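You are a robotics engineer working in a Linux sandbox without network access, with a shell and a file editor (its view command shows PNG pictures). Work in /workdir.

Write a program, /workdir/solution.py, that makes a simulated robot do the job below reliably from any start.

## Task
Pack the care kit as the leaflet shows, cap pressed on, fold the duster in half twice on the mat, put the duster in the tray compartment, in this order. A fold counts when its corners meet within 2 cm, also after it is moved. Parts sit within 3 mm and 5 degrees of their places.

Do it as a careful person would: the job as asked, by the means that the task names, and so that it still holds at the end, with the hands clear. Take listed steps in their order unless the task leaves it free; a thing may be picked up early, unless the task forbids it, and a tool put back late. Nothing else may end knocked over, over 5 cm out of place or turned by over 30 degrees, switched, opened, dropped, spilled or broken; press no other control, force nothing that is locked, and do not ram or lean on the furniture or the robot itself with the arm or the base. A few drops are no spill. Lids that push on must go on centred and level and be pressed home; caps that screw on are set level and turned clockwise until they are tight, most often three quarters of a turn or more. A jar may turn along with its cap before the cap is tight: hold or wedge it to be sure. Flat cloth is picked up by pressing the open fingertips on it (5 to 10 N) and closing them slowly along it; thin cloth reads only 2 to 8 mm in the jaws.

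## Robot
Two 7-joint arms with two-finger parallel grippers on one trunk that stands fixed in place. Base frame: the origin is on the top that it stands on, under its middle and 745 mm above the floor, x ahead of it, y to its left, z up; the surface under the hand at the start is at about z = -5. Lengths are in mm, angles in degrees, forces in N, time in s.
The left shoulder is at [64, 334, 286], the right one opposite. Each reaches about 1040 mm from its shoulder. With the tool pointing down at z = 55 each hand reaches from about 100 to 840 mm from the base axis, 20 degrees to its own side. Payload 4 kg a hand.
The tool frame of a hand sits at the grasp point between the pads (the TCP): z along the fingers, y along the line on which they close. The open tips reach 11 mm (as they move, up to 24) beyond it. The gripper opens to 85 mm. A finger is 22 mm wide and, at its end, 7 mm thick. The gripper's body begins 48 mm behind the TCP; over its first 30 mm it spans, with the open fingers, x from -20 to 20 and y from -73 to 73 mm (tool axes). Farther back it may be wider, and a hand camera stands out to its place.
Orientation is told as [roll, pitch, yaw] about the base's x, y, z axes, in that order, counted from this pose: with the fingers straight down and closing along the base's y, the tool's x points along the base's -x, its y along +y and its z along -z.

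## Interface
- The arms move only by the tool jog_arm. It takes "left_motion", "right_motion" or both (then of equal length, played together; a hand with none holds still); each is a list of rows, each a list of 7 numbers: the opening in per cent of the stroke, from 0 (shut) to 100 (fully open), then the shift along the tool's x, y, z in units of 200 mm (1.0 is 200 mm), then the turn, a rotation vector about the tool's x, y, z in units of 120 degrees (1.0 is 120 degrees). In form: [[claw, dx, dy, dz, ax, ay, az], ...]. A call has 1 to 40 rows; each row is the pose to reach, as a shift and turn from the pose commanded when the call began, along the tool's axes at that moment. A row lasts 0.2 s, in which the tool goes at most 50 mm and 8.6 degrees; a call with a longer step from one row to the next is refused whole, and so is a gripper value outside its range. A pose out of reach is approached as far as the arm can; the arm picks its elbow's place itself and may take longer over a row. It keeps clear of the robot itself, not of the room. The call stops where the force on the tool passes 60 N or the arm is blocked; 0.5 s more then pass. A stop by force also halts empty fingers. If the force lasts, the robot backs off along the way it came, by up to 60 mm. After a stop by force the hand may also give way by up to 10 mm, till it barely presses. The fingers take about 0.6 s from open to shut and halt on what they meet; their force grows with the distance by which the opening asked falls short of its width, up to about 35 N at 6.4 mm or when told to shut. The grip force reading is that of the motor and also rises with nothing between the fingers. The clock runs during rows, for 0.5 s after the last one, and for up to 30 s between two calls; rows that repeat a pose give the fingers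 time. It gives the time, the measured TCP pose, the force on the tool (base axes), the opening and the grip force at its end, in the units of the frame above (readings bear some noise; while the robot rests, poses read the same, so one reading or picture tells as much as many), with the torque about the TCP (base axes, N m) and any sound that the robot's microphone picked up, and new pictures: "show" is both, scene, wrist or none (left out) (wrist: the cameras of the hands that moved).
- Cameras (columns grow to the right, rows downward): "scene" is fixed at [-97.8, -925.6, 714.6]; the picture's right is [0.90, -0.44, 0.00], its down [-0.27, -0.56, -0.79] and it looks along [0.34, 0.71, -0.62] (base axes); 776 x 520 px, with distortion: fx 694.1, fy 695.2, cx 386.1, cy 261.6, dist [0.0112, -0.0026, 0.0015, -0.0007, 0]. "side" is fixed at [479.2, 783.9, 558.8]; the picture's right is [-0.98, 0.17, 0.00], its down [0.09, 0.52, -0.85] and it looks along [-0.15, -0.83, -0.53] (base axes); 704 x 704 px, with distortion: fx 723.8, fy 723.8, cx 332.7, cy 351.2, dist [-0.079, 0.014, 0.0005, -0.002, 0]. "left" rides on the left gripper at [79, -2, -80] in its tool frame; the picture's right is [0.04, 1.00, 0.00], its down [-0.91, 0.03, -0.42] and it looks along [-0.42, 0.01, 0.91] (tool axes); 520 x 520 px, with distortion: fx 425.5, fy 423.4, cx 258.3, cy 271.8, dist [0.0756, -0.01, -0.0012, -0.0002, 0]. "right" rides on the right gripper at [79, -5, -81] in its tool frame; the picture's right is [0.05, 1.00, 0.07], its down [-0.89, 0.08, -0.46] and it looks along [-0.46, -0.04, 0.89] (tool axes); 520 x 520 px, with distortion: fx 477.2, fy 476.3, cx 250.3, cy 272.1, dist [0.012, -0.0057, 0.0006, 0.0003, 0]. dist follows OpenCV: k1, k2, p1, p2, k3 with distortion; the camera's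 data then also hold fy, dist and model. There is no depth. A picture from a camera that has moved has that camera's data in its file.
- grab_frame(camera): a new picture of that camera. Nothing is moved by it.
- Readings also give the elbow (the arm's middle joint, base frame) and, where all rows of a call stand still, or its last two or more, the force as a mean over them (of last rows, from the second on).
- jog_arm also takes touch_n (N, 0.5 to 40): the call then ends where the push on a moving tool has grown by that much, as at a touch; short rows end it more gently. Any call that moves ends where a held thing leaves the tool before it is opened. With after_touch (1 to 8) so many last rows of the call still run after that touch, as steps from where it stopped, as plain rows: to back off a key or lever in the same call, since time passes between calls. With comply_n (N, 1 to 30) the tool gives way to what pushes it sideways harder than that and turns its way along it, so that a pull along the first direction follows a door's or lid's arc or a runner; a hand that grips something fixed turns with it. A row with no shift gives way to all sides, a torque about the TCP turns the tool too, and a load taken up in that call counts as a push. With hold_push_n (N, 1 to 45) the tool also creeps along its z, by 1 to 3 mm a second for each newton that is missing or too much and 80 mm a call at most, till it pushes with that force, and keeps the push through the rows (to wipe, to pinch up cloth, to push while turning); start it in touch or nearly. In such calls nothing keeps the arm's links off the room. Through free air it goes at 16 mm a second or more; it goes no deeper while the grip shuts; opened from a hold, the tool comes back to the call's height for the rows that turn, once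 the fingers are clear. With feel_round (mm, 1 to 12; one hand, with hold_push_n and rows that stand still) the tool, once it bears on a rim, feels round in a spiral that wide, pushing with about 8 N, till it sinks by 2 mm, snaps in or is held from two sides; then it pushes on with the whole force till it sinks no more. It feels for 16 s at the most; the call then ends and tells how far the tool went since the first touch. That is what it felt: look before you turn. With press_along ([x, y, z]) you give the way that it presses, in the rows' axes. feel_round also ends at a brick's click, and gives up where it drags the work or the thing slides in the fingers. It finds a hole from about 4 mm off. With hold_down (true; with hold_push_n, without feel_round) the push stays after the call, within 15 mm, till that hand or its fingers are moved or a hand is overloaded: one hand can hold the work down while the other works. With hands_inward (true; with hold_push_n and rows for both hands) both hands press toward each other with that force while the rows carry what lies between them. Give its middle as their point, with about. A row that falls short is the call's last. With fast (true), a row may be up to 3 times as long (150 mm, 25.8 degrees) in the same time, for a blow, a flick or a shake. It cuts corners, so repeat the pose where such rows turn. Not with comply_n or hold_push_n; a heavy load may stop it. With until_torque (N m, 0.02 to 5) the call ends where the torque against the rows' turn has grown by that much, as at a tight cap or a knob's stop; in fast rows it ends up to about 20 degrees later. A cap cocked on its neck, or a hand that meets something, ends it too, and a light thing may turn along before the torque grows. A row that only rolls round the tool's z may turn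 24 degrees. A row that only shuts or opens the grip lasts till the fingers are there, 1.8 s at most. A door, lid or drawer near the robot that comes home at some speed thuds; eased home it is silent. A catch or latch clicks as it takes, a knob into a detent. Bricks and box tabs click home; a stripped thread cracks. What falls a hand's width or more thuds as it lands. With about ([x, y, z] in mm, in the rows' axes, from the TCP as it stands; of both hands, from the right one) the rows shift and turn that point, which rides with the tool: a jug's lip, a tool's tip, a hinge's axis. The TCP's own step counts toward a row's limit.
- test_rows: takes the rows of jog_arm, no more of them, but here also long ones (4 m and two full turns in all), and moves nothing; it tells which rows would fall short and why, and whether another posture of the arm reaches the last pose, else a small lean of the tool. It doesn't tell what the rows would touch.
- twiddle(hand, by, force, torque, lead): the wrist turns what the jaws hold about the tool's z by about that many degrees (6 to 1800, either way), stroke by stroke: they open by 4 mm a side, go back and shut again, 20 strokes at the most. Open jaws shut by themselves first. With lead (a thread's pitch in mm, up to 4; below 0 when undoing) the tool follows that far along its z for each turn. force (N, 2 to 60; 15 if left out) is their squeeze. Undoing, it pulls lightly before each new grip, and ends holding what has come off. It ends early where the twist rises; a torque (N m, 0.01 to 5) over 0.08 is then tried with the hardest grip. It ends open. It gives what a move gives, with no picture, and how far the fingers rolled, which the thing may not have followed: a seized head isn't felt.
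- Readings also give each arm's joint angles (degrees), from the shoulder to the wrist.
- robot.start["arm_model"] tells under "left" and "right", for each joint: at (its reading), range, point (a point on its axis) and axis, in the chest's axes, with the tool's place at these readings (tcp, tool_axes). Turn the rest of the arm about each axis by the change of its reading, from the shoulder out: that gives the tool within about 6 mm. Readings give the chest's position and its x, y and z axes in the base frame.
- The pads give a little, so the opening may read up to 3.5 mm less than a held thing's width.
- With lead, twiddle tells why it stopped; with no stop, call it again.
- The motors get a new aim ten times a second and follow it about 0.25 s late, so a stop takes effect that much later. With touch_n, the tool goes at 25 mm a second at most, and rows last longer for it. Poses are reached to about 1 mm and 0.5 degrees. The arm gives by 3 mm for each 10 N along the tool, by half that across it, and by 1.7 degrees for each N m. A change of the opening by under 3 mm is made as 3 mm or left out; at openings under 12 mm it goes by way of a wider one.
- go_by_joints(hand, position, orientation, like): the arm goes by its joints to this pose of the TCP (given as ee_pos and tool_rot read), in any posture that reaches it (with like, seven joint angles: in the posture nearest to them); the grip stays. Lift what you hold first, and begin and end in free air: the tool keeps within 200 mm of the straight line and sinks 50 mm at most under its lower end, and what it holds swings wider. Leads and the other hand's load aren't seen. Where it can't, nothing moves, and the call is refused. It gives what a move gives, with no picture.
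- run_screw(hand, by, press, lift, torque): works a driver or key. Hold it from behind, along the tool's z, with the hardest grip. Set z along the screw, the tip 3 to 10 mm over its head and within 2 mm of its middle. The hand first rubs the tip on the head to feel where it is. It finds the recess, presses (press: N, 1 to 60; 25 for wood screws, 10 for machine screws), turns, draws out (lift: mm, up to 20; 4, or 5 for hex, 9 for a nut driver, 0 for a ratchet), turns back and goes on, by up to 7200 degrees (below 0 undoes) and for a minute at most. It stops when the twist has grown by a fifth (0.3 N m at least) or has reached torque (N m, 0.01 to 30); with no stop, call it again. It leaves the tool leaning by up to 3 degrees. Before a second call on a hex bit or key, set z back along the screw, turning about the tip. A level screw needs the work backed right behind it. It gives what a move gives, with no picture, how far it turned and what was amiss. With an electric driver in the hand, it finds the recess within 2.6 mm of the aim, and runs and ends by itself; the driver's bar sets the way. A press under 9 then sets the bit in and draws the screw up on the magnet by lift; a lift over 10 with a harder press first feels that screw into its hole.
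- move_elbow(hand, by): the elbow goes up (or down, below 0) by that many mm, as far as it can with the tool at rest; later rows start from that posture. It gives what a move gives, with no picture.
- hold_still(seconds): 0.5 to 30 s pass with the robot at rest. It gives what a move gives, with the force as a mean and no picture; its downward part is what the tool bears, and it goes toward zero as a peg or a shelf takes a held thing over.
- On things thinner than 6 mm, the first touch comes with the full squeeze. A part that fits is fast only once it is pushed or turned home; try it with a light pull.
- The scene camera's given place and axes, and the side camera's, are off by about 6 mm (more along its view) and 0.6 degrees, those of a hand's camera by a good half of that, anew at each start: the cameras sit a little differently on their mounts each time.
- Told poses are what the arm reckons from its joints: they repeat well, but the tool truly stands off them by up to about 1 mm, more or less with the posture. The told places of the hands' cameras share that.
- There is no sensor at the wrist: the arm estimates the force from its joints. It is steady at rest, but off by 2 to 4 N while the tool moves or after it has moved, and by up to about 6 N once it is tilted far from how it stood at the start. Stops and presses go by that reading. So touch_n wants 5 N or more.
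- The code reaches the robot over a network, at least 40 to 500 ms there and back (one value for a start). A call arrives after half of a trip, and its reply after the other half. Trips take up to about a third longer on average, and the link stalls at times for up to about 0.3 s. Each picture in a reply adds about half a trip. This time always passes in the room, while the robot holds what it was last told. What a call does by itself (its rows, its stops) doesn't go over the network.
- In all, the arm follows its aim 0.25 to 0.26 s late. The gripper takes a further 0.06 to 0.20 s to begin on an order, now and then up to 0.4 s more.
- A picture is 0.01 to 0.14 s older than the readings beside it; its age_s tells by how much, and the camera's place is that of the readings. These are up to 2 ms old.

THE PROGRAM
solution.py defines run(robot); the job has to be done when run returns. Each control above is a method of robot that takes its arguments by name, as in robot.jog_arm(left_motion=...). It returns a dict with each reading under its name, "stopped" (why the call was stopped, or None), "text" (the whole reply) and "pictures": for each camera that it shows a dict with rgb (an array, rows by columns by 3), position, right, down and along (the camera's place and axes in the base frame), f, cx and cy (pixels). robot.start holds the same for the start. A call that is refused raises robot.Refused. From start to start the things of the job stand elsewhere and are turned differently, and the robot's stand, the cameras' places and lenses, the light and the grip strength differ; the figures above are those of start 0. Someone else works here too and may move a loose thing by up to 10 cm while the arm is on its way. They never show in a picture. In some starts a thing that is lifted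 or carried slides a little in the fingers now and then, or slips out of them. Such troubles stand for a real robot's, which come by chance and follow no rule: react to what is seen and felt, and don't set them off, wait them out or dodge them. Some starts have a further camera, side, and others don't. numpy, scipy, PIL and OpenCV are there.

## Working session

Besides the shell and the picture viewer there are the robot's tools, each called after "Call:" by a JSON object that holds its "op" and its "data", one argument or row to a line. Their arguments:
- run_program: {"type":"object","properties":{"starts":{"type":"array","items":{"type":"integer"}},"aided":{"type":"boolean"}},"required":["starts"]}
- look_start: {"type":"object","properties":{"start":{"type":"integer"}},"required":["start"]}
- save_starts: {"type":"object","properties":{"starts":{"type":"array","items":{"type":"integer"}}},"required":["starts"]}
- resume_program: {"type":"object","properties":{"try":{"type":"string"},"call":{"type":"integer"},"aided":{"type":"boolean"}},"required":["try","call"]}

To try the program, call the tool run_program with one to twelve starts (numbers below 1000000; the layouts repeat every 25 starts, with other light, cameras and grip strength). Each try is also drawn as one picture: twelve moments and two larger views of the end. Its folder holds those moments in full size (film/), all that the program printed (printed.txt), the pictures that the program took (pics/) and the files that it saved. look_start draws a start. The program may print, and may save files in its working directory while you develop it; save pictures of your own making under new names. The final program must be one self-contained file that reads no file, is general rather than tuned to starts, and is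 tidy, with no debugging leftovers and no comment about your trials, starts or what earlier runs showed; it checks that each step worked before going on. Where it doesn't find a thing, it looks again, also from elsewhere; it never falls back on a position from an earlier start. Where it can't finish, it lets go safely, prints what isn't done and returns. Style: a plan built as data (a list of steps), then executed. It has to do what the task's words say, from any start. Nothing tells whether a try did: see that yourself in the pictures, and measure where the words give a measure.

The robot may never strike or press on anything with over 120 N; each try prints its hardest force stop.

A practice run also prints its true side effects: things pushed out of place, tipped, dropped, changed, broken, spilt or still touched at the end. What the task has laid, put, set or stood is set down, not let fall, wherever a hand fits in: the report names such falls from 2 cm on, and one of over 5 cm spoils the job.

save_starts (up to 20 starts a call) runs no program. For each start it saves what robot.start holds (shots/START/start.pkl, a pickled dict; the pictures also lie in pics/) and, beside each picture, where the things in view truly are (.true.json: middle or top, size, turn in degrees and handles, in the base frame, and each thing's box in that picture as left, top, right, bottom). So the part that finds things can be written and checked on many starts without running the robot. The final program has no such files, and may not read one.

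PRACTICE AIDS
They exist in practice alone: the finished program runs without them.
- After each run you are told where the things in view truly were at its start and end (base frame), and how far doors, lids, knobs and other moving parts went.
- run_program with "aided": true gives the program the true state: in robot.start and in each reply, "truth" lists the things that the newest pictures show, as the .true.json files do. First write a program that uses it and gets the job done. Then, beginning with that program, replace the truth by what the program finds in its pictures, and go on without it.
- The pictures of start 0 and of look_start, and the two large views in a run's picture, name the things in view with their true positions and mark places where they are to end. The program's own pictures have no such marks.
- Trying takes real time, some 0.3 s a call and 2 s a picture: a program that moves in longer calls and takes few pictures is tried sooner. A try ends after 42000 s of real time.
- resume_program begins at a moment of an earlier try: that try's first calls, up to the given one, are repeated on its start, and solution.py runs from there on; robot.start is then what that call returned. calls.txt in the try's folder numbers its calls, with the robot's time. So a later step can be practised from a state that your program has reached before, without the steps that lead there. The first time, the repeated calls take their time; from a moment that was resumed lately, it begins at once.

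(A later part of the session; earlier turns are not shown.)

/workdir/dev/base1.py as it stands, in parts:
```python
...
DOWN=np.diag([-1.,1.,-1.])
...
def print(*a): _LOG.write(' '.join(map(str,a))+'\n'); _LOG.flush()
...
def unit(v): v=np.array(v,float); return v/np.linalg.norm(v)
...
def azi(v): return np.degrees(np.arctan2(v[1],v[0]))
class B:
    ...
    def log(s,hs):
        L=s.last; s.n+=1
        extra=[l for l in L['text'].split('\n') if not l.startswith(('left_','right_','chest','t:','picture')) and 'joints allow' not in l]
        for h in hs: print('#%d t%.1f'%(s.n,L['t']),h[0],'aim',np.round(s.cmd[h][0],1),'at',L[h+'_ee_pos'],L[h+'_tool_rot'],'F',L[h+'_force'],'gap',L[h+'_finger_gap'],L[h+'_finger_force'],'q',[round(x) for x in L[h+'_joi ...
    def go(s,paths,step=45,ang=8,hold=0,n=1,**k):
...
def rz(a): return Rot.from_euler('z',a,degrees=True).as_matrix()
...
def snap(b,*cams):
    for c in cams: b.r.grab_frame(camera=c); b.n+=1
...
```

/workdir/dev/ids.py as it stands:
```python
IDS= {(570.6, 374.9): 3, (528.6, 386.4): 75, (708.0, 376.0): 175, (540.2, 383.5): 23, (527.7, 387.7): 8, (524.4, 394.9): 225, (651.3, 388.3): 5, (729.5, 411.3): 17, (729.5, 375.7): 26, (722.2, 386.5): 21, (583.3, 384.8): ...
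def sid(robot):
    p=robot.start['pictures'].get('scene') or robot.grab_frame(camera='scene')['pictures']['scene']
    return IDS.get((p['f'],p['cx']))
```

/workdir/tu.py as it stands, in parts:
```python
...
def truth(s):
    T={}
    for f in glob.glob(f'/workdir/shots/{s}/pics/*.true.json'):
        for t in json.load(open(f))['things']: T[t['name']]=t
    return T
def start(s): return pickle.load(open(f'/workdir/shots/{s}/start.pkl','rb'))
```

```bash
cd /workdir && cat tu.py lg.sh mont.py seq.py rows.py; diff <(cat dev/base1.py dev/ids.py) runs/021_start0/solution.py | head -150
```

```text
import json,glob,pickle,numpy as np
def truth(s):
    T={}
    for f in glob.glob(f'/workdir/shots/{s}/pics/*.true.json'):
        for t in json.load(open(f))['things']: T[t['name']]=t
    return T
def start(s): return pickle.load(open(f'/workdir/shots/{s}/start.pkl','rb'))
#!/bin/bash
# lg.sh N pattern
cd /workdir; n=$(ls runs | tail -1 | cut -d_ -f1); for d in $(ls -dv runs/${n}_*); do echo $d; grep -E "$1" $d/log.txt | sed 's/aim.* F / /; s/q \[[^]]*\]//; s/\.0\b//g'| cut -c1-${2:-150}; done
import sys
from PIL import Image,ImageDraw
def mont(out,files,cols=3,w=520,h=None):
    ims=[Image.open(f).convert('RGB') for f in files]
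    h=h or int(w*ims[0].size[1]/ims[0].size[0])
    M=Image.new('RGB',(cols*w,h*((len(ims)+cols-1)//cols)))
    for i,(im,f) in enumerate(zip(ims,files)):
        k=min(w/im.size[0],h/im.size[1]); im=im.resize((int(im.size[0]*k),int(im.size[1]*k)),Image.LANCZOS)
        ImageDraw.Draw(im).text((3,3),f.replace('runs/','').replace('pics/','')[-32:],fill='red'); M.paste(im,(w*(i%cols),h*(i//cols)))
    M.save(out)
if __name__=='__main__': mont('/workdir/v/m.png',sys.argv[3:],int(sys.argv[1]),int(sys.argv[2]))
import glob,cv2,numpy as np,sys
n=sorted(glob.glob('runs/*'))[-1].split('/')[1][:3]; o=[]
for d in sorted(glob.glob(f'runs/{n}_*'),key=lambda d:int(d.split('start')[1])):
    if len(sys.argv)>3 and d.split('start')[1] not in sys.argv[3:]: continue
    im=cv2.imread(d+'/'+(sys.argv[2] if len(sys.argv)>2 else 'seq.png'))
    if im is None: continue
    im=cv2.resize(im,None,fx=float(sys.argv[1]),fy=float(sys.argv[1]),interpolation=cv2.INTER_AREA); cv2.putText(im,d.split('start')[1],(2,14),0,.5,(0,0,255),1); o.append(im)
W=max(i.shape[1] for i in o); cv2.imwrite('v/m.png',np.vstack([np.pad(i,((0,0),(0,W-i.shape[1]),(0,0))) for i in o]))
import sys,glob,os,re
from PIL import Image,ImageDraw
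n=sorted(os.listdir('/workdir/runs'))[-1].split('_')[0]
k=int(sys.argv[1]); w=int(sys.argv[2]); sel=sys.argv[3:]
ds=sorted(glob.glob(f'/workdir/runs/{n}_*'),key=lambda d:int(re.search(r'start(\d+)',d)[1]))
if sel: ds=[d for d in ds if re.search(r'start(\d+)',d)[1] in sel]
M=Image.new('RGB',(k*w,len(ds)*w))
for j,d in enumerate(ds):
    for i,f in enumerate(sorted(glob.glob(d+'/pics/*.png'))[-k:]):
        im=Image.open(f).convert('RGB')
        if 'side' in f or 'scene' in f:
            import json,numpy as np
            c=json.load(open(f[:-3]+'json')); q=np.array([390,120,60])-c['position']; z=q@c['along']
            x,y=c['cx']+c['f']*(q@c['right'])/z,c['cy']+c['f']*(q@c['down'])/z; r=c['f']*200/z
            im=im.crop((int(x-r),int(y-r),int(x+r),int(y+r)))
        im=im.resize((w,w),Image.LANCZOS); ImageDraw.Draw(im).text((3,3),d.split('_')[-1]+' '+os.path.basename(f),fill='red'); M.paste(im,(i*w,j*w))
M.save('/workdir/v/m.png')
147c147
<     b.go({h:[T(c+rz(t*f)@(a[h]-c)+Z*(150-20*f)+(e-d*40-c)*f,lean(azi(d),LEAN*f)@rz(t*f)@R0) for f in np.linspace(0,1,19)[1:]] for h in a},step=25,hold=3)
---
>     b.go({h:[T(c+rz(t*f)@(a[h]-c)+Z*(150-20*f)+(e-d*40-c)*f,rz(t*f)@R0) for f in np.linspace(0,1,19)[1:]] for h in a},step=25,hold=3)
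149c149
<     b.go({h:[T(a[h]+Z*z+d*x,lean(azi(d),LEAN*f)@R0) for x,z,f in ((10,106,1),(57,78,1),(88,47,1),(106,25,1),(xend,15,1))] for h in a},step=12)
---
>     b.go({h:[T(a[h]+Z*z+d*x,lean(azi(d),LEAN*f)@R0) for x,z,f in ((10,106,.1),(57,78,.3),(88,47,.6),(106,25,.9),(xend,15,1))] for h in a},step=12)
160a161,184
> def run(robot):
>     b=B(robot); S=sid(robot); A,Bh='right','left'; LE=20
>     ins,F,G={0:(6,8,55),25:(3,8,55),50:(9,8,55),6:(6,5,55),16:(6,12,55),14:(6,8,50),75:(0,0,0)}[S]
>     C,mc,um,vm=fold1o(b,over=33 if F else 57)
>     u=unit(C[3]-C[2]); u[2]=0; v=np.cross(Z,u); m=C.mean(0); m[2]-=1; w=-v
>     V={'left':rpy([0,0,azi(u)+270]),'right':rpy([0,0,azi(u)+90])}
>     RR=lambda h,t: lean(azi(v if h=='left' else w),t)@V[h]
>     P=lambda h,s,t: m+w*(s+11*np.cos(np.radians(t))*(1 if h=='left' else -1))+Z*11*np.sin(np.radians(t))
>     if not F:
>         for i,f in enumerate((3,3,8,8,20,20)):
>             s=1 if i%2 else -1
>             q=(C[0]+C[3])/2-u*35+w*18
>             b.go({Bh:[T(q+Z*30,V[Bh],30)]}); stroke(b,Bh,q,V[Bh],30,u*s*15,f); b.go({Bh:[T(q+Z*30+u*s*15,V[Bh],30)]})
>             C2=b.duster(Bh); print('REP stroke',f,s*15,np.round((C2-C)[[0,3]]@np.c_[u,v]).tolist()); C=C2
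>         return
>     R={h:RR(h,LE) for h in V}; a={A:P(A,135,LE)+Z*3,Bh:P(Bh,ins,LE)}; o={A:w,Bh:v}
>     b.go({h:[T(a[h]+Z*80+o[h]*30,R[h],G),T(a[h]+Z*20,R[h],G),T(a[h]+Z*4+o[h]*1.5,R[h],G)] for h in a},step=30,show='wrist')
>     shut(b,list(a),F,show='wrist'); print('REP gaps',[b.last[h+'_finger_gap'] for h in a])
>     d=um; a={h:a[h]+o[h]*2 for h in a}
>     b.go({h:[T(a[h]+Z*150,R[h])] for h in a},step=12); rep(b,'hang',u,A); snap(b,Bh)
>     c=(a[A]+a[Bh])/2; a={h:a[h]-c+mc+um*40 for h in a}
>     lay(b,a,R,d,16,15,LEAN=30)
>     b.go({h:[T(a[h]+Z*27+d*3,b.cmd[h][1],40)] for h in a},n=4)
>     b.go({h:[(b.cmd[h][0]+Z*100+o[h]*40,R[h])] for h in a},step=20); rep(b,'laid',u,A)
```

```bash
cd /workdir && ls runs/003_start0/pics/ && python3 mont.py 3 520 runs/003_start0/pics/{010,011,013,014,015,017}_right.png && cat shots/0/pics/000_scene.true.json | head -120
```

```text
000_left.json
000_left.png
000_right.json
000_right.png
000_scene.json
000_scene.png
000_side.json
000_side.png
001_left.json
001_left.png
002_left.json
002_left.png
003_left.json
003_left.png
004_left.json
004_left.png
006_left.json
006_left.png
007_left.json
007_left.png
008_left.json
008_left.png
010_right.json
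010_right.png
011_right.json
011_right.png
013_right.json
013_right.png
014_right.json
014_right.png
015_right.json
015_right.png
017_right.json
017_right.png
018_right.json
018_right.png
018_scene.json
018_scene.png
020_right.json
020_right.png
{"time_s": 0.0, "things": [{"name": "small wax tin", "centre": [188.0, -312.0, 9.0], "size": [50.0, 50.0, 28.0], "yaw": 12.0, "tilt": 0, "foot_top_z": [-5.0, 23.0], "box": [350, 336, 387, 375]}, {"name": "cork block", "centre": [263.0, -353.0, 12.0], "size": [45.0, 30.0, 34.0], "yaw": -151.0, "tilt": 0, "foot_top_z": [-5.0, 29.0], "box": [412, 333, 449, 379]}, {"name": "oil bottle", "centre": [489.0, -401.0, 37.0], "size": [32.0, 32.0, 84.0], "yaw": 14.0, "tilt": 0, "foot_top_z": [-5.0, 79.0], "box": [573, 288, 601, 341]}, {"name": "wax brush", "centre": [296.0, -426.0, 44.0], "size": [19.0, 19.0, 90.0], "yaw": -85.0, "tilt": 0, "foot_top_z": [-1.0, 89.0], "box": [474, 338, 492, 388]}, {"name": "beech wax stick", "centre": [396.0, -418.0, 29.0], "size": [14.0, 14.0, 60.0], "yaw": -85.0, "tilt": 0, "foot_top_z": [-1.0, 59.0], "box": [533, 327, 548, 358]}, {"name": "walnut wax stick", "centre": [446.0, -413.0, 29.0], "size": [14.0, 14.0, 60.0], "yaw": -85.0, "tilt": 0, "foot_top_z": [-1.0, 59.0], "box": [560, 314, 575, 345]}, {"name": "white wax stick", "centre": [346.0, -422.0, 29.0], "size": [14.0, 14.0, 60.0], "yaw": -85.0, "tilt": 0, "foot_top_z": [-1.0, 59.0], "box": [504, 341, 518, 373]}, {"name": "bottle cap", "centre": [341.0, -558.0, 4.0], "size": [23.0, 23.0, 17.0], "yaw": 50.0, "tilt": 0, "foot_top_z": [-5.0, 12.0], "box": [558, 438, 579, 462]}, {"name": "duster", "centre": [384.0, 146.0, 0.0], "corners": [[495.0, 305.0, -1.0], [222.0, 251.0, -1.0], [274.0, -15.0, -1.0], [547.0, 39.0, -1.0]], "top_z": 12.0, "own_corners":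 [[222.0, 251.0, -1.0], [274.0, -15.0, -1.0], [547.0, 39.0, -1.0], [495.0, 305.0, -1.0]], "lies_open": 0.99, "box": [317, 127, 459, 232]}, {"name": "mat", "top": [373.0, 133.0, -2.0], "size": [380.0, 350.0], "yaw": -85.0}, {"name": "tray compartment", "top": [469.0, -162.0, 1.0], "size": [182.0, 178.0], "yaw": -82.0}, {"name": "wooden tray", "centre": [400.0, -171.0, 10.0], "size": [200.0, 336.0, 30.0], "yaw": -82.0, "tilt": 0, "foot_top_z": [-5.0, 25.0], "box": [328, 189, 569, 341]}, {"name": "leaflet", "centre": [680.0, -34.0, 128.0], "size": [420.0, 193.0, 265.0], "yaw": -85.0, "tilt": 0, "foot_top_z": [-5.0, 261.0], "box": [435, 6, 682, 256]}]}
```

View /workdir/v/m.png

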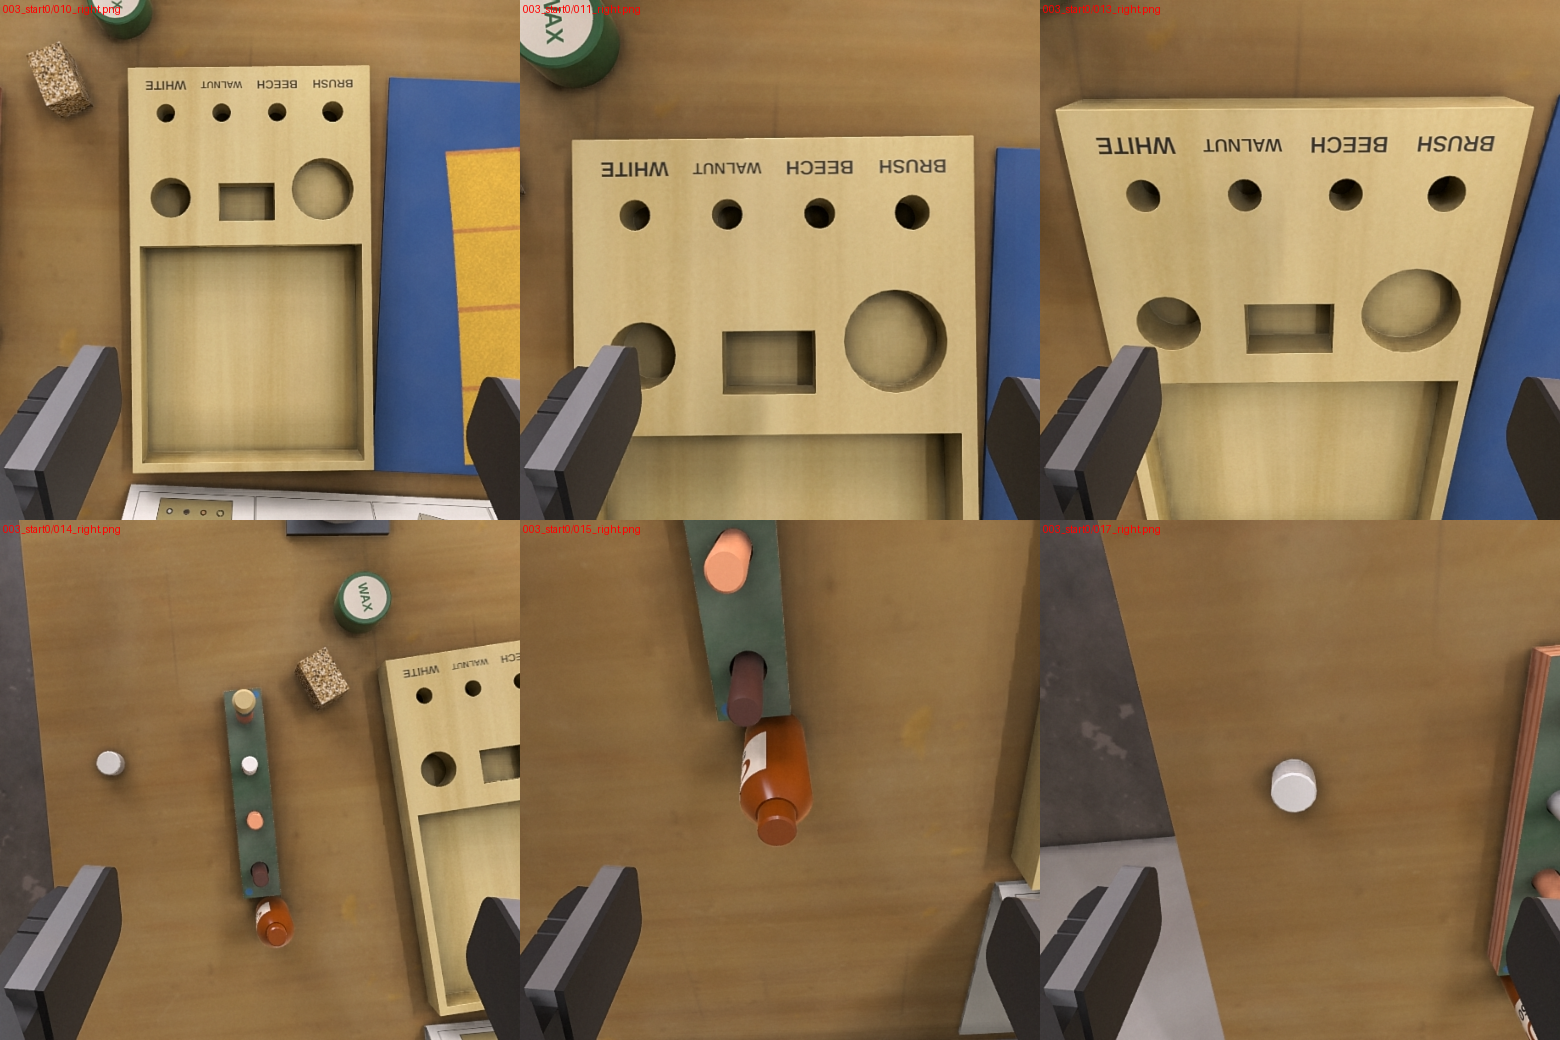

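View /workdir/start0/pics/000_scene.png

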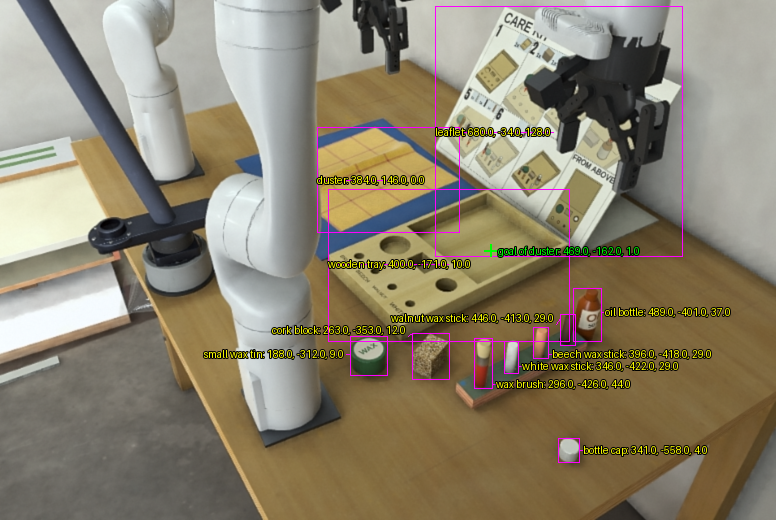

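```bash
cd /workdir && cat > /tmp/a.py <<'E'
import sys; sys.path.insert(0,'/workdir')
from tu import *
np.set_printoptions(precision=3,suppress=True,linewidth=150)
from scipy.spatial.transform import Rotation as Rot
for s in (0,6):
  S=start(s)
  for h in ('left','right'):
    m=S['arm_model'][h]
    at=np.array(m['at']);P=np.array(m['point'],float);A=np.array(m['axis'],float);p=np.array(m['tcp'],float);R=np.array(m['tool_axes'],float)
    print(s,h,at,m['range'],S['chest position'])
    R=R.T
    for i in range(7):
        Q=Rot.from_rotvec(-np.radians(at[i])*A[i]/np.linalg.norm(A[i])).as_matrix()
        P[i+1:]=(P[i+1:]-P[i])@Q.T+P[i];A[i+1:]=A[i+1:]@Q.T;p=Q@(p-P[i])+P[i];R=Q@R
    print(np.c_[P,A]);print(p,R.ravel())
E
python3 /tmp/a.py; cat runs/003_start0/pics/011_right.json
```

```text
0 left [ 43.4   18.73  -0.05  88.8    0.03  72.48 136.57] [[-175.0, 175.0], [-126.0, 126.0], [-175.0, 175.0], [2.0, 145.0], [-175.0, 175.0], [-117.0, 117.0], [-175.0, 175.0]] [0.0, 0.2, 286.0]
[[  60.     330.    -128.3      0.       0.      -1.   ]
 [  60.009  335.376    0.      -0.       1.       0.   ]
 [  60.024  341.759  210.45     0.      -0.       1.   ]
 [  60.008  335.411  420.782   -0.       1.      -0.   ]
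 [  60.034  329.034  629.207   -0.      -0.       1.   ]
 [  60.029  328.843  735.131   -0.       1.      -0.   ]
 [  60.003  328.676  902.531   -0.      -0.       1.   ]]
[  59.998  328.704 1044.631] [-1.  0. -0. -0. -1. -0. -0. -0.  1.]
0 right [  32.21    9.24   60.14   96.34   -8.13   79.01 -150.83] [[-175.0, 175.0], [-126.0, 126.0], [-175.0, 175.0], [2.0, 145.0], [-175.0, 175.0], [-117.0, 117.0], [-175.0, 175.0]] [0.0, 0.2, 286.0]
[[  60.    -330.    -128.3      0.       0.       1.   ]
 [  60.055 -335.353    0.       0.       1.       0.   ]
 [  59.974 -341.695  210.417    0.      -0.      -1.   ]
 [  59.968 -335.317  420.833    0.       1.      -0.   ]
 [  60.005 -328.999  629.315    0.      -0.      -1.   ]
 [  60.036 -328.771  735.292    0.       1.       0.   ]
 [  60.013 -328.604  902.693    0.      -0.      -1.   ]]
[  59.956 -328.601 1044.793] [-1. -0. -0.  0. -1.  0. -0.  0.  1.]
6 left [ 46.53  28.76  -7.48  79.7    3.8   71.78 125.69] [[-175.0, 175.0], [-126.0, 126.0], [-175.0, 175.0], [2.0, 145.0], [-175.0, 175.0], [-117.0, 117.0], [-175.0, 175.0]] [-0.2, 0.1, 285.9]
[[  60.     330.    -128.3      0.       0.      -1.   ]
 [  59.998  335.376    0.      -0.       1.       0.   ]
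 [  60.     341.755  210.463    0.      -0.       1.   ]
 [  59.929  335.384  420.774    0.       1.      -0.   ]
 [  59.959  328.998  629.249   -0.       0.       1.   ]
 [  59.943  328.822  735.177   -0.       1.      -0.   ]
 [  59.928  328.638  902.577   -0.       0.       1.   ]]
[  59.98   328.658 1044.677] [-1. -0. -0.  0. -1.  0. -0.  0.  1.]
6 right [-57.93  26.2   21.54  86.15  -9.88  69.42 -99.03] [[-175.0, 175.0], [-126.0, 126.0], [-175.0, 175.0], [2.0, 145.0], [-175.0, 175.0], [-117.0, 117.0], [-175.0, 175.0]] [-0.2, 0.1, 285.9]
[[  60.    -330.    -128.3      0.       0.       1.   ]
 [  60.015 -335.438    0.       0.       1.       0.   ]
 [  60.044 -341.739  210.433   -0.       0.      -1.   ]
 [  60.01  -335.407  420.756    0.       1.       0.   ]
 [  60.014 -329.006  629.212   -0.       0.      -1.   ]
 [  59.987 -328.823  735.149   -0.       1.      -0.   ]
 [  60.049 -328.642  902.649   -0.      -0.      -1.   ]]
[  59.996 -328.667 1044.65 ] [-1.  0.  0. -0. -1.  0.  0.  0.  1.]
{"position": [299.7, -184.7, 266.5], "right": [-0.1381, 0.9904, -0.0044], "down": [0.9904, 0.138, -0.0032], "along": [-0.0026, -0.0047, -1.0], "f": 477.2, "cx": 250.3, "cy": 272.1, "fy": 476.3, "dist": [0.012, -0.0057, 0.0006, 0.0003, 0], "model": "radial", "age_s": 0.02}
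```

```bash
cd /workdir && cat > /tmp/b.py <<'E'
import sys; sys.path.insert(0,'/workdir')
from tu import *
for s in range(25):
    T=truth(s)
    o=[]
    for n,k in (('wooden tray','tray'),('small wax tin','tin'),('cork block','cork'),('oil bottle','bot'),('bottle cap','cap'),('wax brush','br')):
        if n in T:
            c=T[n]['centre']; o.append('%s %d,%d r%d'%(k,c[0],c[1],np.hypot(c[0]-60,c[1]+330))+(' y%d'%T[n]['yaw'] if k in('tray','cork') else ''))
        else: o.append(k+' -')
    print(s,' | '.join(o))
E
python3 /tmp/b.py
```

```text
0 tray 400,-171 r375 y-82 | tin 188,-312 r129 | cork 263,-353 r204 y-151 | bot 489,-401 r434 | cap 341,-558 r361 | br 296,-426 r254
1 tray 377,-143 r368 y-93 | tin 361,-411 r311 | cork 204,-286 r150 y-180 | bot 379,-287 r321 | cap 134,-371 r84 | br 241,-361 r183
2 tray 376,-107 r386 y-92 | tin 345,-414 r297 | cork 473,-327 r413 y-104 | bot 171,-362 r115 | cap 255,-433 r220 | br 299,-345 r239
3 tray 379,-126 r378 y-80 | tin 231,-447 r207 | cork 536,-396 r480 y16 | bot 305,-275 r251 | cap 156,-240 r131 | br 423,-360 r364
4 tray 355,-167 r337 y-86 | tin 421,-529 r412 | cork 170,-346 r111 y2 | bot 520,-362 r461 | cap 361,-294 r303 | br 351,-398 r298
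5 tray 377,-75 r406 y-81 | tin 502,-208 r458 | cork 349,-372 r292 y-129 | bot 574,-225 r524 | cap 258,-371 r202 | br 331,-317 r271
6 tray 362,-378 r305 y-93 | tin 123,-623 r299 | cork 447,-633 r491 y-60 | bot 256,-679 r400 | cap 562,-585 r563 | br 383,-582 r409
7 tray 359,-155 r346 y-85 | tin 237,-485 r235 | cork 141,-407 r111 y171 | bot 282,-328 r222 | cap 397,-294 r338 | br 314,-399 r263
8 tray 375,-105 r387 y-85 | tin 415,-442 r372 | cork 124,-414 r105 y-153 | bot 373,-249 r323 | cap 658,-276 r600 | br 315,-349 r255
9 tray 389,-112 r394 y-78 | tin 484,-245 r432 | cork 506,-357 r446 y81 | bot 183,-347 r124 | cap 122,-196 r147 | br 437,-322 r377
10 tray 353,-120 r360 y-95 | tin 209,-405 r166 | cork 277,-437 r241 y-106 | bot 94,-238 r98 | cap 571,-228 r521 | br 226,-324 r166
11 tray 375,-191 r344 y-86 | tin 157,-412 r127 | cork 260,-516 r273 y-180 | bot 401,-535 r397 | cap 596,-407 r541 | br 425,-431 r378
12 tray 485,-230 r436 y-41 | tin 677,-493 r638 | cork 428,-532 r419 y-44 | bot 730,-245 r675 | cap 778,-207 r728 | br 602,-433 r551
13 tray 338,-125 r345 y-90 | tin 505,-286 r447 | cork 318,-450 r284 y-162 | bot 430,-429 r383 | cap 592,-298 r532 | br 215,-343 r155
14 tray - | tin 377,-545 r383 | cork 79,-551 r221 y15 | bot 3,-605 r280 | cap 387,-707 r499 | br 262,-620 r353
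15 tray 356,-174 r334 y-87 | tin 273,-333 r213 | cork 442,-377 r384 y138 | bot 611,-395 r554 | cap 86,-409 r83 | br 394,-405 r342
16 tray 360,-339 r300 y-91 | tin 211,-667 r369 | cork 379,-515 r368 y151 | bot 508,-544 r496 | cap 109,-485 r162 | br 237,-578 r304
17 tray 381,-124 r381 y-82 | tin 362,-279 r306 | cork 126,-159 r183 y98 | bot 475,-290 r416 | cap 318,-412 r270 | br 374,-348 r314
18 tray 306,-113 r328 y-95 | tin 519,-257 r464 | cork 213,-293 r157 y66 | bot 359,-273 r304 | cap 392,-395 r338 | br 185,-344 r125
19 tray 390,-112 r395 y-86 | tin 415,-424 r367 | cork 595,-327 r535 y-140 | bot 173,-186 r183 | cap 131,-292 r80 | br 275,-368 r218
20 tray 383,-119 r385 y-79 | tin 272,-472 r255 | cork 405,-263 r351 y-45 | bot 399,-445 r357 | cap 543,-299 r483 | br 376,-353 r316
21 tray 470,-239 r419 y-45 | tin 402,-576 r421 | cork 722,-370 r663 y-97 | bot 710,-221 r659 | cap 683,-489 r642 | br 594,-456 r548
22 tray 357,-163 r340 y-79 | tin 257,-474 r244 | cork 161,-447 r154 y-70 | bot 505,-412 r452 | cap 509,-340 r449 | br 407,-394 r352
23 tray 324,-115 r340 y-88 | tin 323,-269 r269 | cork 478,-354 r418 y-57 | bot 193,-392 r146 | cap 95,-235 r101 | br 233,-327 r173
24 tray 363,-137 r359 y-91 | tin 454,-326 r394 | cork 390,-493 r368 y-175 | bot 381,-287 r323 | cap 3,-241 r105 | br 269,-361 r211
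```

```bash
cd /workdir && grep '^#' runs/021_start25/log.txt | cut -c1-170 | head -14; cat > /tmp/c.py <<'E'
import json,numpy as np,cv2
def cam(f):
    c=json.load(open(f[:-3]+'json')); c['img']=cv2.imread(f); return c
def proj(c,P):
    R=np.array([c['right'],c['down'],c['along']]); K=np.array([[c['f'],0,c['cx']],[0,c['fy'],c['cy']],[0,0,1]])
    q=(P.reshape(-1,3)-c['position'])@R.T
    return cv2.projectPoints(q,np.zeros(3),np.zeros(3),K,np.array(c['dist']))[0].reshape(*P.shape[:-1],2)
o=[]
for n in ('010','011','013'):
    c=cam(f'runs/003_start0/pics/{n}_right.png')
    a=np.radians(8); u=np.array([np.cos(a),np.sin(a),0]); v=np.array([-np.sin(a),np.cos(a),0])
    U,V=np.meshgrid(np.arange(0,-180,-.4),np.arange(110,-110,-.4),indexing='ij')
    P=np.array([400,-171,25])+U[...,None]*u+V[...,None]*v
    m=proj(c,P).astype(np.float32); im=cv2.remap(c['img'],m,None,cv2.INTER_CUBIC)
    for k in range(0,550,25): cv2.line(im,(k,0),(k,6),(0,0,255)); cv2.line(im,(0,k),(6,k),(0,0,255))
    o.append(im)
cv2.imwrite('v/m.png',np.hstack(o))
E
python3 /tmp/c.py
```

```text
#1 t7.8 l aim [362.7 256.4 118.9] at [362.2, 256.6, 119.0] [-0.2, -0.1, -78.8] F [0.3, 2.5, -0.5] gap 56.4 0.0 q [36, 19, 29, 128, -16, 37, -97] 
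#1 t7.8 r aim [ 380. -150.  300.] at [379.7, -149.5, 300.2] [-0.1, -0.1, -78.6] F [0.5, -0.2, 0.4] gap 85.2 0.0 q [37, 9, 9, 98, -1, 73, 74] 
#2 t9.7 r aim [406.3  33.6 118.9] at [405.3, 34.0, 118.8] [-0.1, -0.1, -78.7] F [0.1, -1.0, 1.9] gap 55.7 0.0 q [50, 37, 5, 91, -4, 52, 58] 
#3 t10.7 l aim [362.7 256.4  32.9] at [362.6, 256.5, 33.1] [-0.2, 0.0, -79.0] F [0.6, 2.1, -0.3] gap 56.4 0.1 q [26, 32, 17, 132, -29, 20, -85] 
#3 t10.7 r aim [406.3  33.6  32.9] at [405.8, 34.4, 33.5] [-0.1, 0.1, -78.8] F [0.6, -0.3, 1.4] gap 55.7 0.1 q [48, 45, 4, 94, -4, 40, 58] 
#4 t13.4 l aim [362.7 256.4  32.9] at [362.7, 256.5, 19.3] [0.0, -0.1, -79.0] F [-0.5, 1.4, 11.2] gap 55.9 4.1 q [24, 34, 14, 132, -31, 16, -83] 
#4 t13.4 r aim [406.3  33.6  32.9] at [405.7, 33.9, 19.6] [0.0, 0.1, -78.8] F [-0.3, -2.4, 5.6] gap 55.7 0.8 q [48, 47, 3, 95, -4, 39, 58] 
#5 t18.3 l aim [362.7 256.5  19.3] at [363.2, 256.3, 23.5] [0.1, -0.1, -78.7] F [0.1, 0.2, 8.6] gap 1.9 40.1 q [25, 34, 15, 132, -31, 17, -84] 
#5 t18.3 r aim [405.7  33.9  19.6] at [406.5, 35.1, 23.8] [0.1, 0.2, -78.7] F [-1.6, -2.8, 8.1] gap 1.9 39.9 q [48, 46, 3, 95, -4, 39, 58] 
#6 t21.1 l aim [362.1 259.4 173.3] at [361.9, 259.5, 170.8] [0.0, 0.1, -78.7] F [1.4, 0.1, 0.0] gap 1.9 39.9 q [42, 12, 34, 123, -9, 47, -103] 
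#6 t21.1 r aim [406.9  30.6 173.3] at [405.5, 29.9, 169.4] [-0.3, -0.1, -78.7] F [0.8, -1.1, -0.3] gap 1.9 39.5 q [48, 33, 3, 88, -2, 60, 57] 
#7 t27.2 l aim [481.1 406.2 153.3] at [481.0, 405.8, 150.6] [-0.2, -0.2, -175.0] F [0.5, 1.3, -1.4] gap 1.9 39.8 q [-22, 28, -17, 103, 10, 51, -4] ['right hand out of rea
#7 t27.2 r aim [248.9 386.4 153.3] at [250.8, 359.5, 148.6] [-0.1, 0.0, -169.9] F [-0.5, -0.6, 0.3] gap 1.9 40.0 q [75, 75, 34, 2, -34, 103, -64] ['right hand out of reac
#8 t31.7 l aim [495.5 241.5  36.8] at [494.6, 241.6, 36.8] [-19.9, 0.3, -175.0] F [0.6, 0.3, 0.0] gap 1.9 39.7 q [21, 45, -3, 99, 27, 49, -49] 
```

View /workdir/v/m.png

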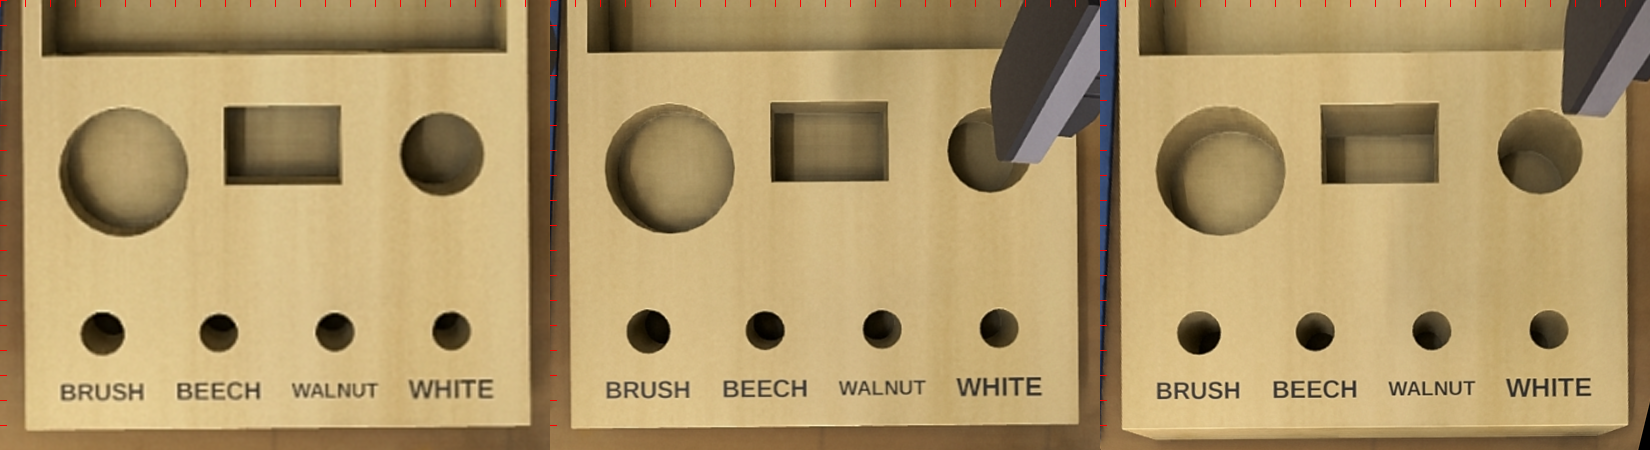

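```bash
cd /workdir && cat dev/base1.py dev/ids.py > solution.py && cat >> solution.py <<'E'
def turn(ax,d): return Rot.from_rotvec(np.radians(d)*unit(ax)).as_matrix()
def HA(yaw,pitch=0): return turn([0,0,1],yaw)@turn([0,1,0],pitch)@DOWN
def ik(h,p,R):
    s=1 if h=='left' else -1
    w=p-309.5*R[:,2]-[60,330*s,286]; r=np.hypot(*w[:2]); az=azi(w)
    c=(w@w-421**2-314.4**2)/(2*421*314.4); j4=np.arccos(np.clip(c,-1,1))
    j2=np.degrees(np.arctan2(r,w[2])-np.arctan2(314.4*np.sin(j4),421+314.4*np.cos(j4))); j4=np.degrees(j4)
    a,b_,c=Rot.from_matrix((rz(az)@turn([0,1,0],j2+j4)).T@R@np.diag([-1,-1,1.])).as_euler('ZYZ',degrees=True)
    if abs(a)>90: a,b_,c=a-180*np.sign(a),-b_,c-180*np.sign(c)
    return [-s*az,j2,0,j4,s*a,b_,s*c]
def gbj(b,h,p,R):
    p=np.array(p,float); q=ik(h,p,R); print('like',np.round(q))
    try: b.last=b.r.go_by_joints(hand=h,position=list(map(float,p)),orientation=list(map(float,Rot.from_matrix(R@DOWN).as_euler('xyz',degrees=True))),like=list(map(float,q)))
    except b.r.Refused as e: print('REFUSED',e); return False
    b.cmd[h]=(p,R); b.log([h]); return True
def run(robot):
    b=B(robot); S=sid(robot)
    if S==0:
        c=robot.start['pictures']['side']; r,d,a=(np.array(c[k]) for k in('right','down','along')); p=np.array(c['position'])+a*400+d*110
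        for i,(ang,g) in enumerate(((0,85),(90,85),(180,85),(270,85),(270,45),(270,14),(180,14))):
            R=turn(d,ang)@np.c_[r,np.cross(d,r),d]; R=Rot.from_matrix(R).as_matrix()
            gbj(b,'left',p,R); b.go({'left':[(None,None,g)]},hold=2); snap(b,'side'); print('POSE',b.n,b.last['left_ee_pos'],b.last['left_tool_rot'],b.last['left_finger_gap'])
    if S==25:
        h='left'; b.go({h:[(None,None,30)]})
        for pitch in (0,30,45,55,65,75,-30,-40,-50,-60):
            R=HA(200,pitch) if pitch>=0 else HA(15,pitch); p=np.array([480+4*abs(pitch),450,0.])
            if not gbj(b,h,p+Z*120,R): continue
            b.go({h:[(p+Z*60,R)]}); b.go({h:[(p-Z*10,R)]},touch_n=6,step=3); b.go({h:[(p+Z*120,R)]})
    if S in(50,75):
        h='right'; b.go({h:[(None,None,45)]}); az=-90; e=rz(az)[:,0]; o=np.array([60,-330,0])
        for yaw,pitch in (((15,35),(15,45),(15,55),(40,45)) if S==50 else ((180,-30),(180,-36),(150,-38))):
            R=HA(az+yaw,pitch)
            gbj(b,h,o+e*300+Z*250,R); gbj(b,h,o+e*180+Z*60,R)
            b.go({h:[(o+e*180+Z*30,R)]}); p0,R0=b.cmd[h]
            t=robot.test_rows(right_motion=[[53,*map(float,R0.T@(-e*k)/200),0,0,0] for k in range(10,121,10)]); print('TEST',yaw,pitch,t['text'][:600])
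            b.go({h:[(o+e*70+Z*30,R)]},touch_n=10,step=5); snap(b,'scene')
            b.go({h:[(o+e*200+Z*60,R),(o+e*300+Z*250,R)]})
E
```

```text
(no output)
```

Call:
{"op": "run_program", "data": {
  "starts": [0,25,50,75],
  "aided": true
}}

```text
start 0: the program ran to its end; ended at 44 s after 21 calls; force stops 0; side effects: none; picture: runs/028_start0/film.png
truly, at the start (base frame, mm): small wax tin middle [188.0, -312.0, 9.0], turned 12.0 degrees; cork block middle [263.0, -353.0, 12.0], turned -151.0 degrees; oil bottle middle [489.0, -401.0, 37.0], turned 14.0 degrees; wax brush middle [296.0, -426.0, 44.0], turned -85.0 degrees; beech wax stick middle [396.0, -418.0, 29.0], turned -85.0 degrees; walnut wax stick middle [446.0, -413.0, 29.0], turned -85.0 degrees; white wax stick middle [346.0, -422.0, 29.0], turned -85.0 degrees; bottle cap middle [341.0, -558.0, 4.0], turned 50.0 degrees; duster middle [384.0, 146.0, 0.0], its own corners [[222.0, 251.0, -1.0], [274.0, -15.0, -1.0], [547.0, 39.0, -1.0], [495.0, 305.0, -1.0]], 99% lying open; mat top [373.0, 133.0, -2.0], turned -85.0 degrees; tray compartment top [469.0, -162.0, 1.0], turned -82.0 degrees; wooden tray middle [400.0, -171.0, 10.0], turned -82.0 degrees; leaflet middle [680.0, -34.0, 128.0], turned -85.0 degrees
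truly, at the end (base frame, mm): small wax tin middle [188.0, -312.0, 9.0], turned 12.0 degrees; cork block middle [263.0, -353.0, 12.0], turned -151.0 degrees; oil bottle middle [489.0, -401.0, 37.0], turned 14.0 degrees; wax brush middle [296.0, -426.0, 44.0], turned -85.0 degrees; beech wax stick middle [396.0, -418.0, 29.0], turned -85.0 degrees; walnut wax stick middle [446.0, -413.0, 29.0], turned -85.0 degrees; white wax stick middle [346.0, -422.0, 29.0], turned -85.0 degrees; bottle cap middle [341.0, -558.0, 4.0], turned 50.0 degrees; duster middle [384.0, 146.0, 0.0], its own corners [[222.0, 251.0, -1.0], [274.0, -15.0, -1.0], [547.0, 39.0, -1.0], [495.0, 305.0, -1.0]], 99% lying open; mat top [373.0, 133.0, -2.0], turned -85.0 degrees; tray compartment top [469.0, -162.0, 1.0], turned -82.0 degrees; wooden tray middle [400.0, -171.0, 10.0], turned -82.0 degrees

start 25: the program ran to its end; ended at 116 s after 41 calls; force stops 1, the hardest at 81 N; side effects: none; picture: runs/028_start25/film.png
truly, at the start (base frame, mm): small wax tin middle [188.0, -312.0, 9.0], turned 12.0 degrees; cork block middle [263.0, -353.0, 12.0], turned -151.0 degrees; oil bottle middle [489.0, -401.0, 37.0], turned 14.0 degrees; wax brush middle [296.0, -426.0, 44.0], turned -85.0 degrees; beech wax stick middle [396.0, -418.0, 29.0], turned -85.0 degrees; walnut wax stick middle [446.0, -413.0, 29.0], turned -85.0 degrees; white wax stick middle [346.0, -422.0, 29.0], turned -85.0 degrees; bottle cap middle [341.0, -558.0, 4.0], turned 50.0 degrees; duster middle [384.0, 146.0, 0.0], its own corners [[222.0, 251.0, -1.0], [274.0, -15.0, -1.0], [547.0, 39.0, -1.0], [495.0, 305.0, -1.0]], 99% lying open; mat top [373.0, 133.0, -2.0], turned -85.0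 degrees; tray compartment top [469.0, -162.0, 1.0], turned -82.0 degrees; leaflet middle [680.0, -34.0, 128.0], turned -85.0 degrees; wooden tray middle [400.0, -171.0, 10.0], turned -82.0 degrees
truly, at the end (base frame, mm): small wax tin middle [188.0, -312.0, 9.0], turned 12.0 degrees; cork block middle [263.0, -353.0, 12.0], turned -151.0 degrees; oil bottle middle [489.0, -401.0, 37.0], turned 14.0 degrees; wax brush middle [296.0, -426.0, 44.0], turned -85.0 degrees; beech wax stick middle [396.0, -418.0, 29.0], turned -85.0 degrees; walnut wax stick middle [446.0, -413.0, 29.0], turned -85.0 degrees; white wax stick middle [346.0, -422.0, 29.0], turned -85.0 degrees; bottle cap middle [341.0, -558.0, 4.0], turned 50.0 degrees; duster middle [384.0, 146.0, 0.0], its own corners [[222.0, 251.0, -1.0], [274.0, -15.0, -1.0], [547.0, 39.0, -1.0], [495.0, 305.0, -1.0]], 99% lying open; mat top [373.0, 133.0, -2.0], turned -85.0 degrees; tray compartment top [469.0, -162.0, 1.0], turned -82.0 degrees

start 50: the program ran to its end; ended at 54 s after 29 calls; force stops 0; side effects: none; picture: runs/028_start50/film.png
truly, at the start (base frame, mm): small wax tin middle [188.0, -312.0, 9.0], turned 12.0 degrees; cork block middle [263.0, -353.0, 12.0], turned -151.0 degrees; oil bottle middle [489.0, -401.0, 37.0], turned 14.0 degrees; wax brush middle [296.0, -426.0, 44.0], turned -85.0 degrees; beech wax stick middle [396.0, -418.0, 29.0], turned -85.0 degrees; walnut wax stick middle [446.0, -413.0, 29.0], turned -85.0 degrees; white wax stick middle [346.0, -422.0, 29.0], turned -85.0 degrees; bottle cap middle [341.0, -558.0, 4.0], turned 50.0 degrees; duster middle [384.0, 146.0, 0.0], its own corners [[222.0, 251.0, -1.0], [274.0,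 -15.0, -1.0], [547.0, 39.0, -1.0], [495.0, 305.0, -1.0]], 99% lying open; mat top [373.0, 133.0, -2.0], turned -85.0 degrees; tray compartment top [469.0, -162.0, 1.0], turned -82.0 degrees; leaflet middle [680.0, -34.0, 128.0], turned -85.0 degrees; wooden tray middle [400.0, -171.0, 10.0], turned -82.0 degrees
truly, at the end (base frame, mm): small wax tin middle [188.0, -312.0, 9.0], turned 12.0 degrees; cork block middle [263.0, -353.0, 12.0], turned -151.0 degrees; oil bottle middle [489.0, -401.0, 37.0], turned 14.0 degrees; wax brush middle [296.0, -426.0, 44.0], turned -85.0 degrees; beech wax stick middle [396.0, -418.0, 29.0], turned -85.0 degrees; walnut wax stick middle [446.0, -413.0, 29.0], turned -85.0 degrees; white wax stick middle [346.0, -422.0, 29.0], turned -85.0 degrees; bottle cap middle [341.0, -558.0, 4.0], turned 50.0 degrees; duster middle [384.0, 146.0, 0.0], its own corners [[222.0, 251.0, -1.0], [274.0, -15.0, -1.0], [547.0, 39.0, -1.0], [495.0, 305.0, -1.0]], 99% lying open; mat top [373.0, 133.0, -2.0], turned -85.0 degrees; tray compartment top [469.0, -162.0, 1.0], turned -82.0 degrees; leaflet middle [680.0, -34.0, 128.0], turned -85.0 degrees; wooden tray middle [400.0, -171.0, 10.0], turned -82.0 degrees

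start 75: the program ran to its end; ended at 47 s after 22 calls; force stops 0; side effects: none; picture: runs/028_start75/film.png
truly, at the start (base frame, mm): small wax tin middle [188.0, -312.0, 9.0], turned 12.0 degrees; cork block middle [263.0, -353.0, 12.0], turned -151.0 degrees; oil bottle middle [489.0, -401.0, 37.0], turned 14.0 degrees; wax brush middle [296.0, -426.0, 44.0], turned -85.0 degrees; beech wax stick middle [396.0, -418.0, 29.0], turned -85.0 degrees; walnut wax stick middle [446.0, -413.0, 29.0], turned -85.0 degrees; white wax stick middle [346.0, -422.0, 29.0], turned -85.0 degrees; bottle cap middle [341.0, -558.0, 4.0], turned 50.0 degrees; duster middle [384.0, 146.0, 0.0], its own corners [[222.0, 251.0, -1.0], [274.0, -15.0, -1.0], [547.0, 39.0, -1.0], [495.0, 305.0, -1.0]], 99% lying open; mat top [373.0, 133.0, -2.0], turned -85.0 degrees; tray compartment top [469.0, -161.0, 1.0], turned -82.0 degrees; leaflet middle [680.0, -34.0, 128.0], turned -85.0 degrees; wooden tray middle [400.0, -171.0, 10.0], turned -82.0 degrees
truly, at the end (base frame, mm): small wax tin middle [188.0, -312.0, 9.0], turned 12.0 degrees; cork block middle [263.0, -353.0, 12.0], turned -151.0 degrees; oil bottle middle [489.0, -401.0, 37.0], turned 14.0 degrees; wax brush middle [296.0, -426.0, 44.0], turned -85.0 degrees; beech wax stick middle [396.0, -418.0, 29.0], turned -85.0 degrees; walnut wax stick middle [446.0, -413.0, 29.0], turned -85.0 degrees; white wax stick middle [346.0, -422.0, 29.0], turned -85.0 degrees; bottle cap middle [341.0, -558.0, 4.0], turned 50.0 degrees; duster middle [384.0, 146.0, 0.0], its own corners [[222.0, 251.0, -1.0], [274.0, -15.0, -1.0], [547.0, 39.0, -1.0], [495.0, 305.0, -1.0]], 99% lying open; mat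 top [373.0, 133.0, -2.0], turned -85.0 degrees; tray compartment top [469.0, -161.0, 1.0], turned -82.0 degrees; leaflet middle [680.0, -34.0, 128.0], turned -85.0 degrees; wooden tray middle [400.0, -171.0, 10.0], turned -82.0 degrees
```

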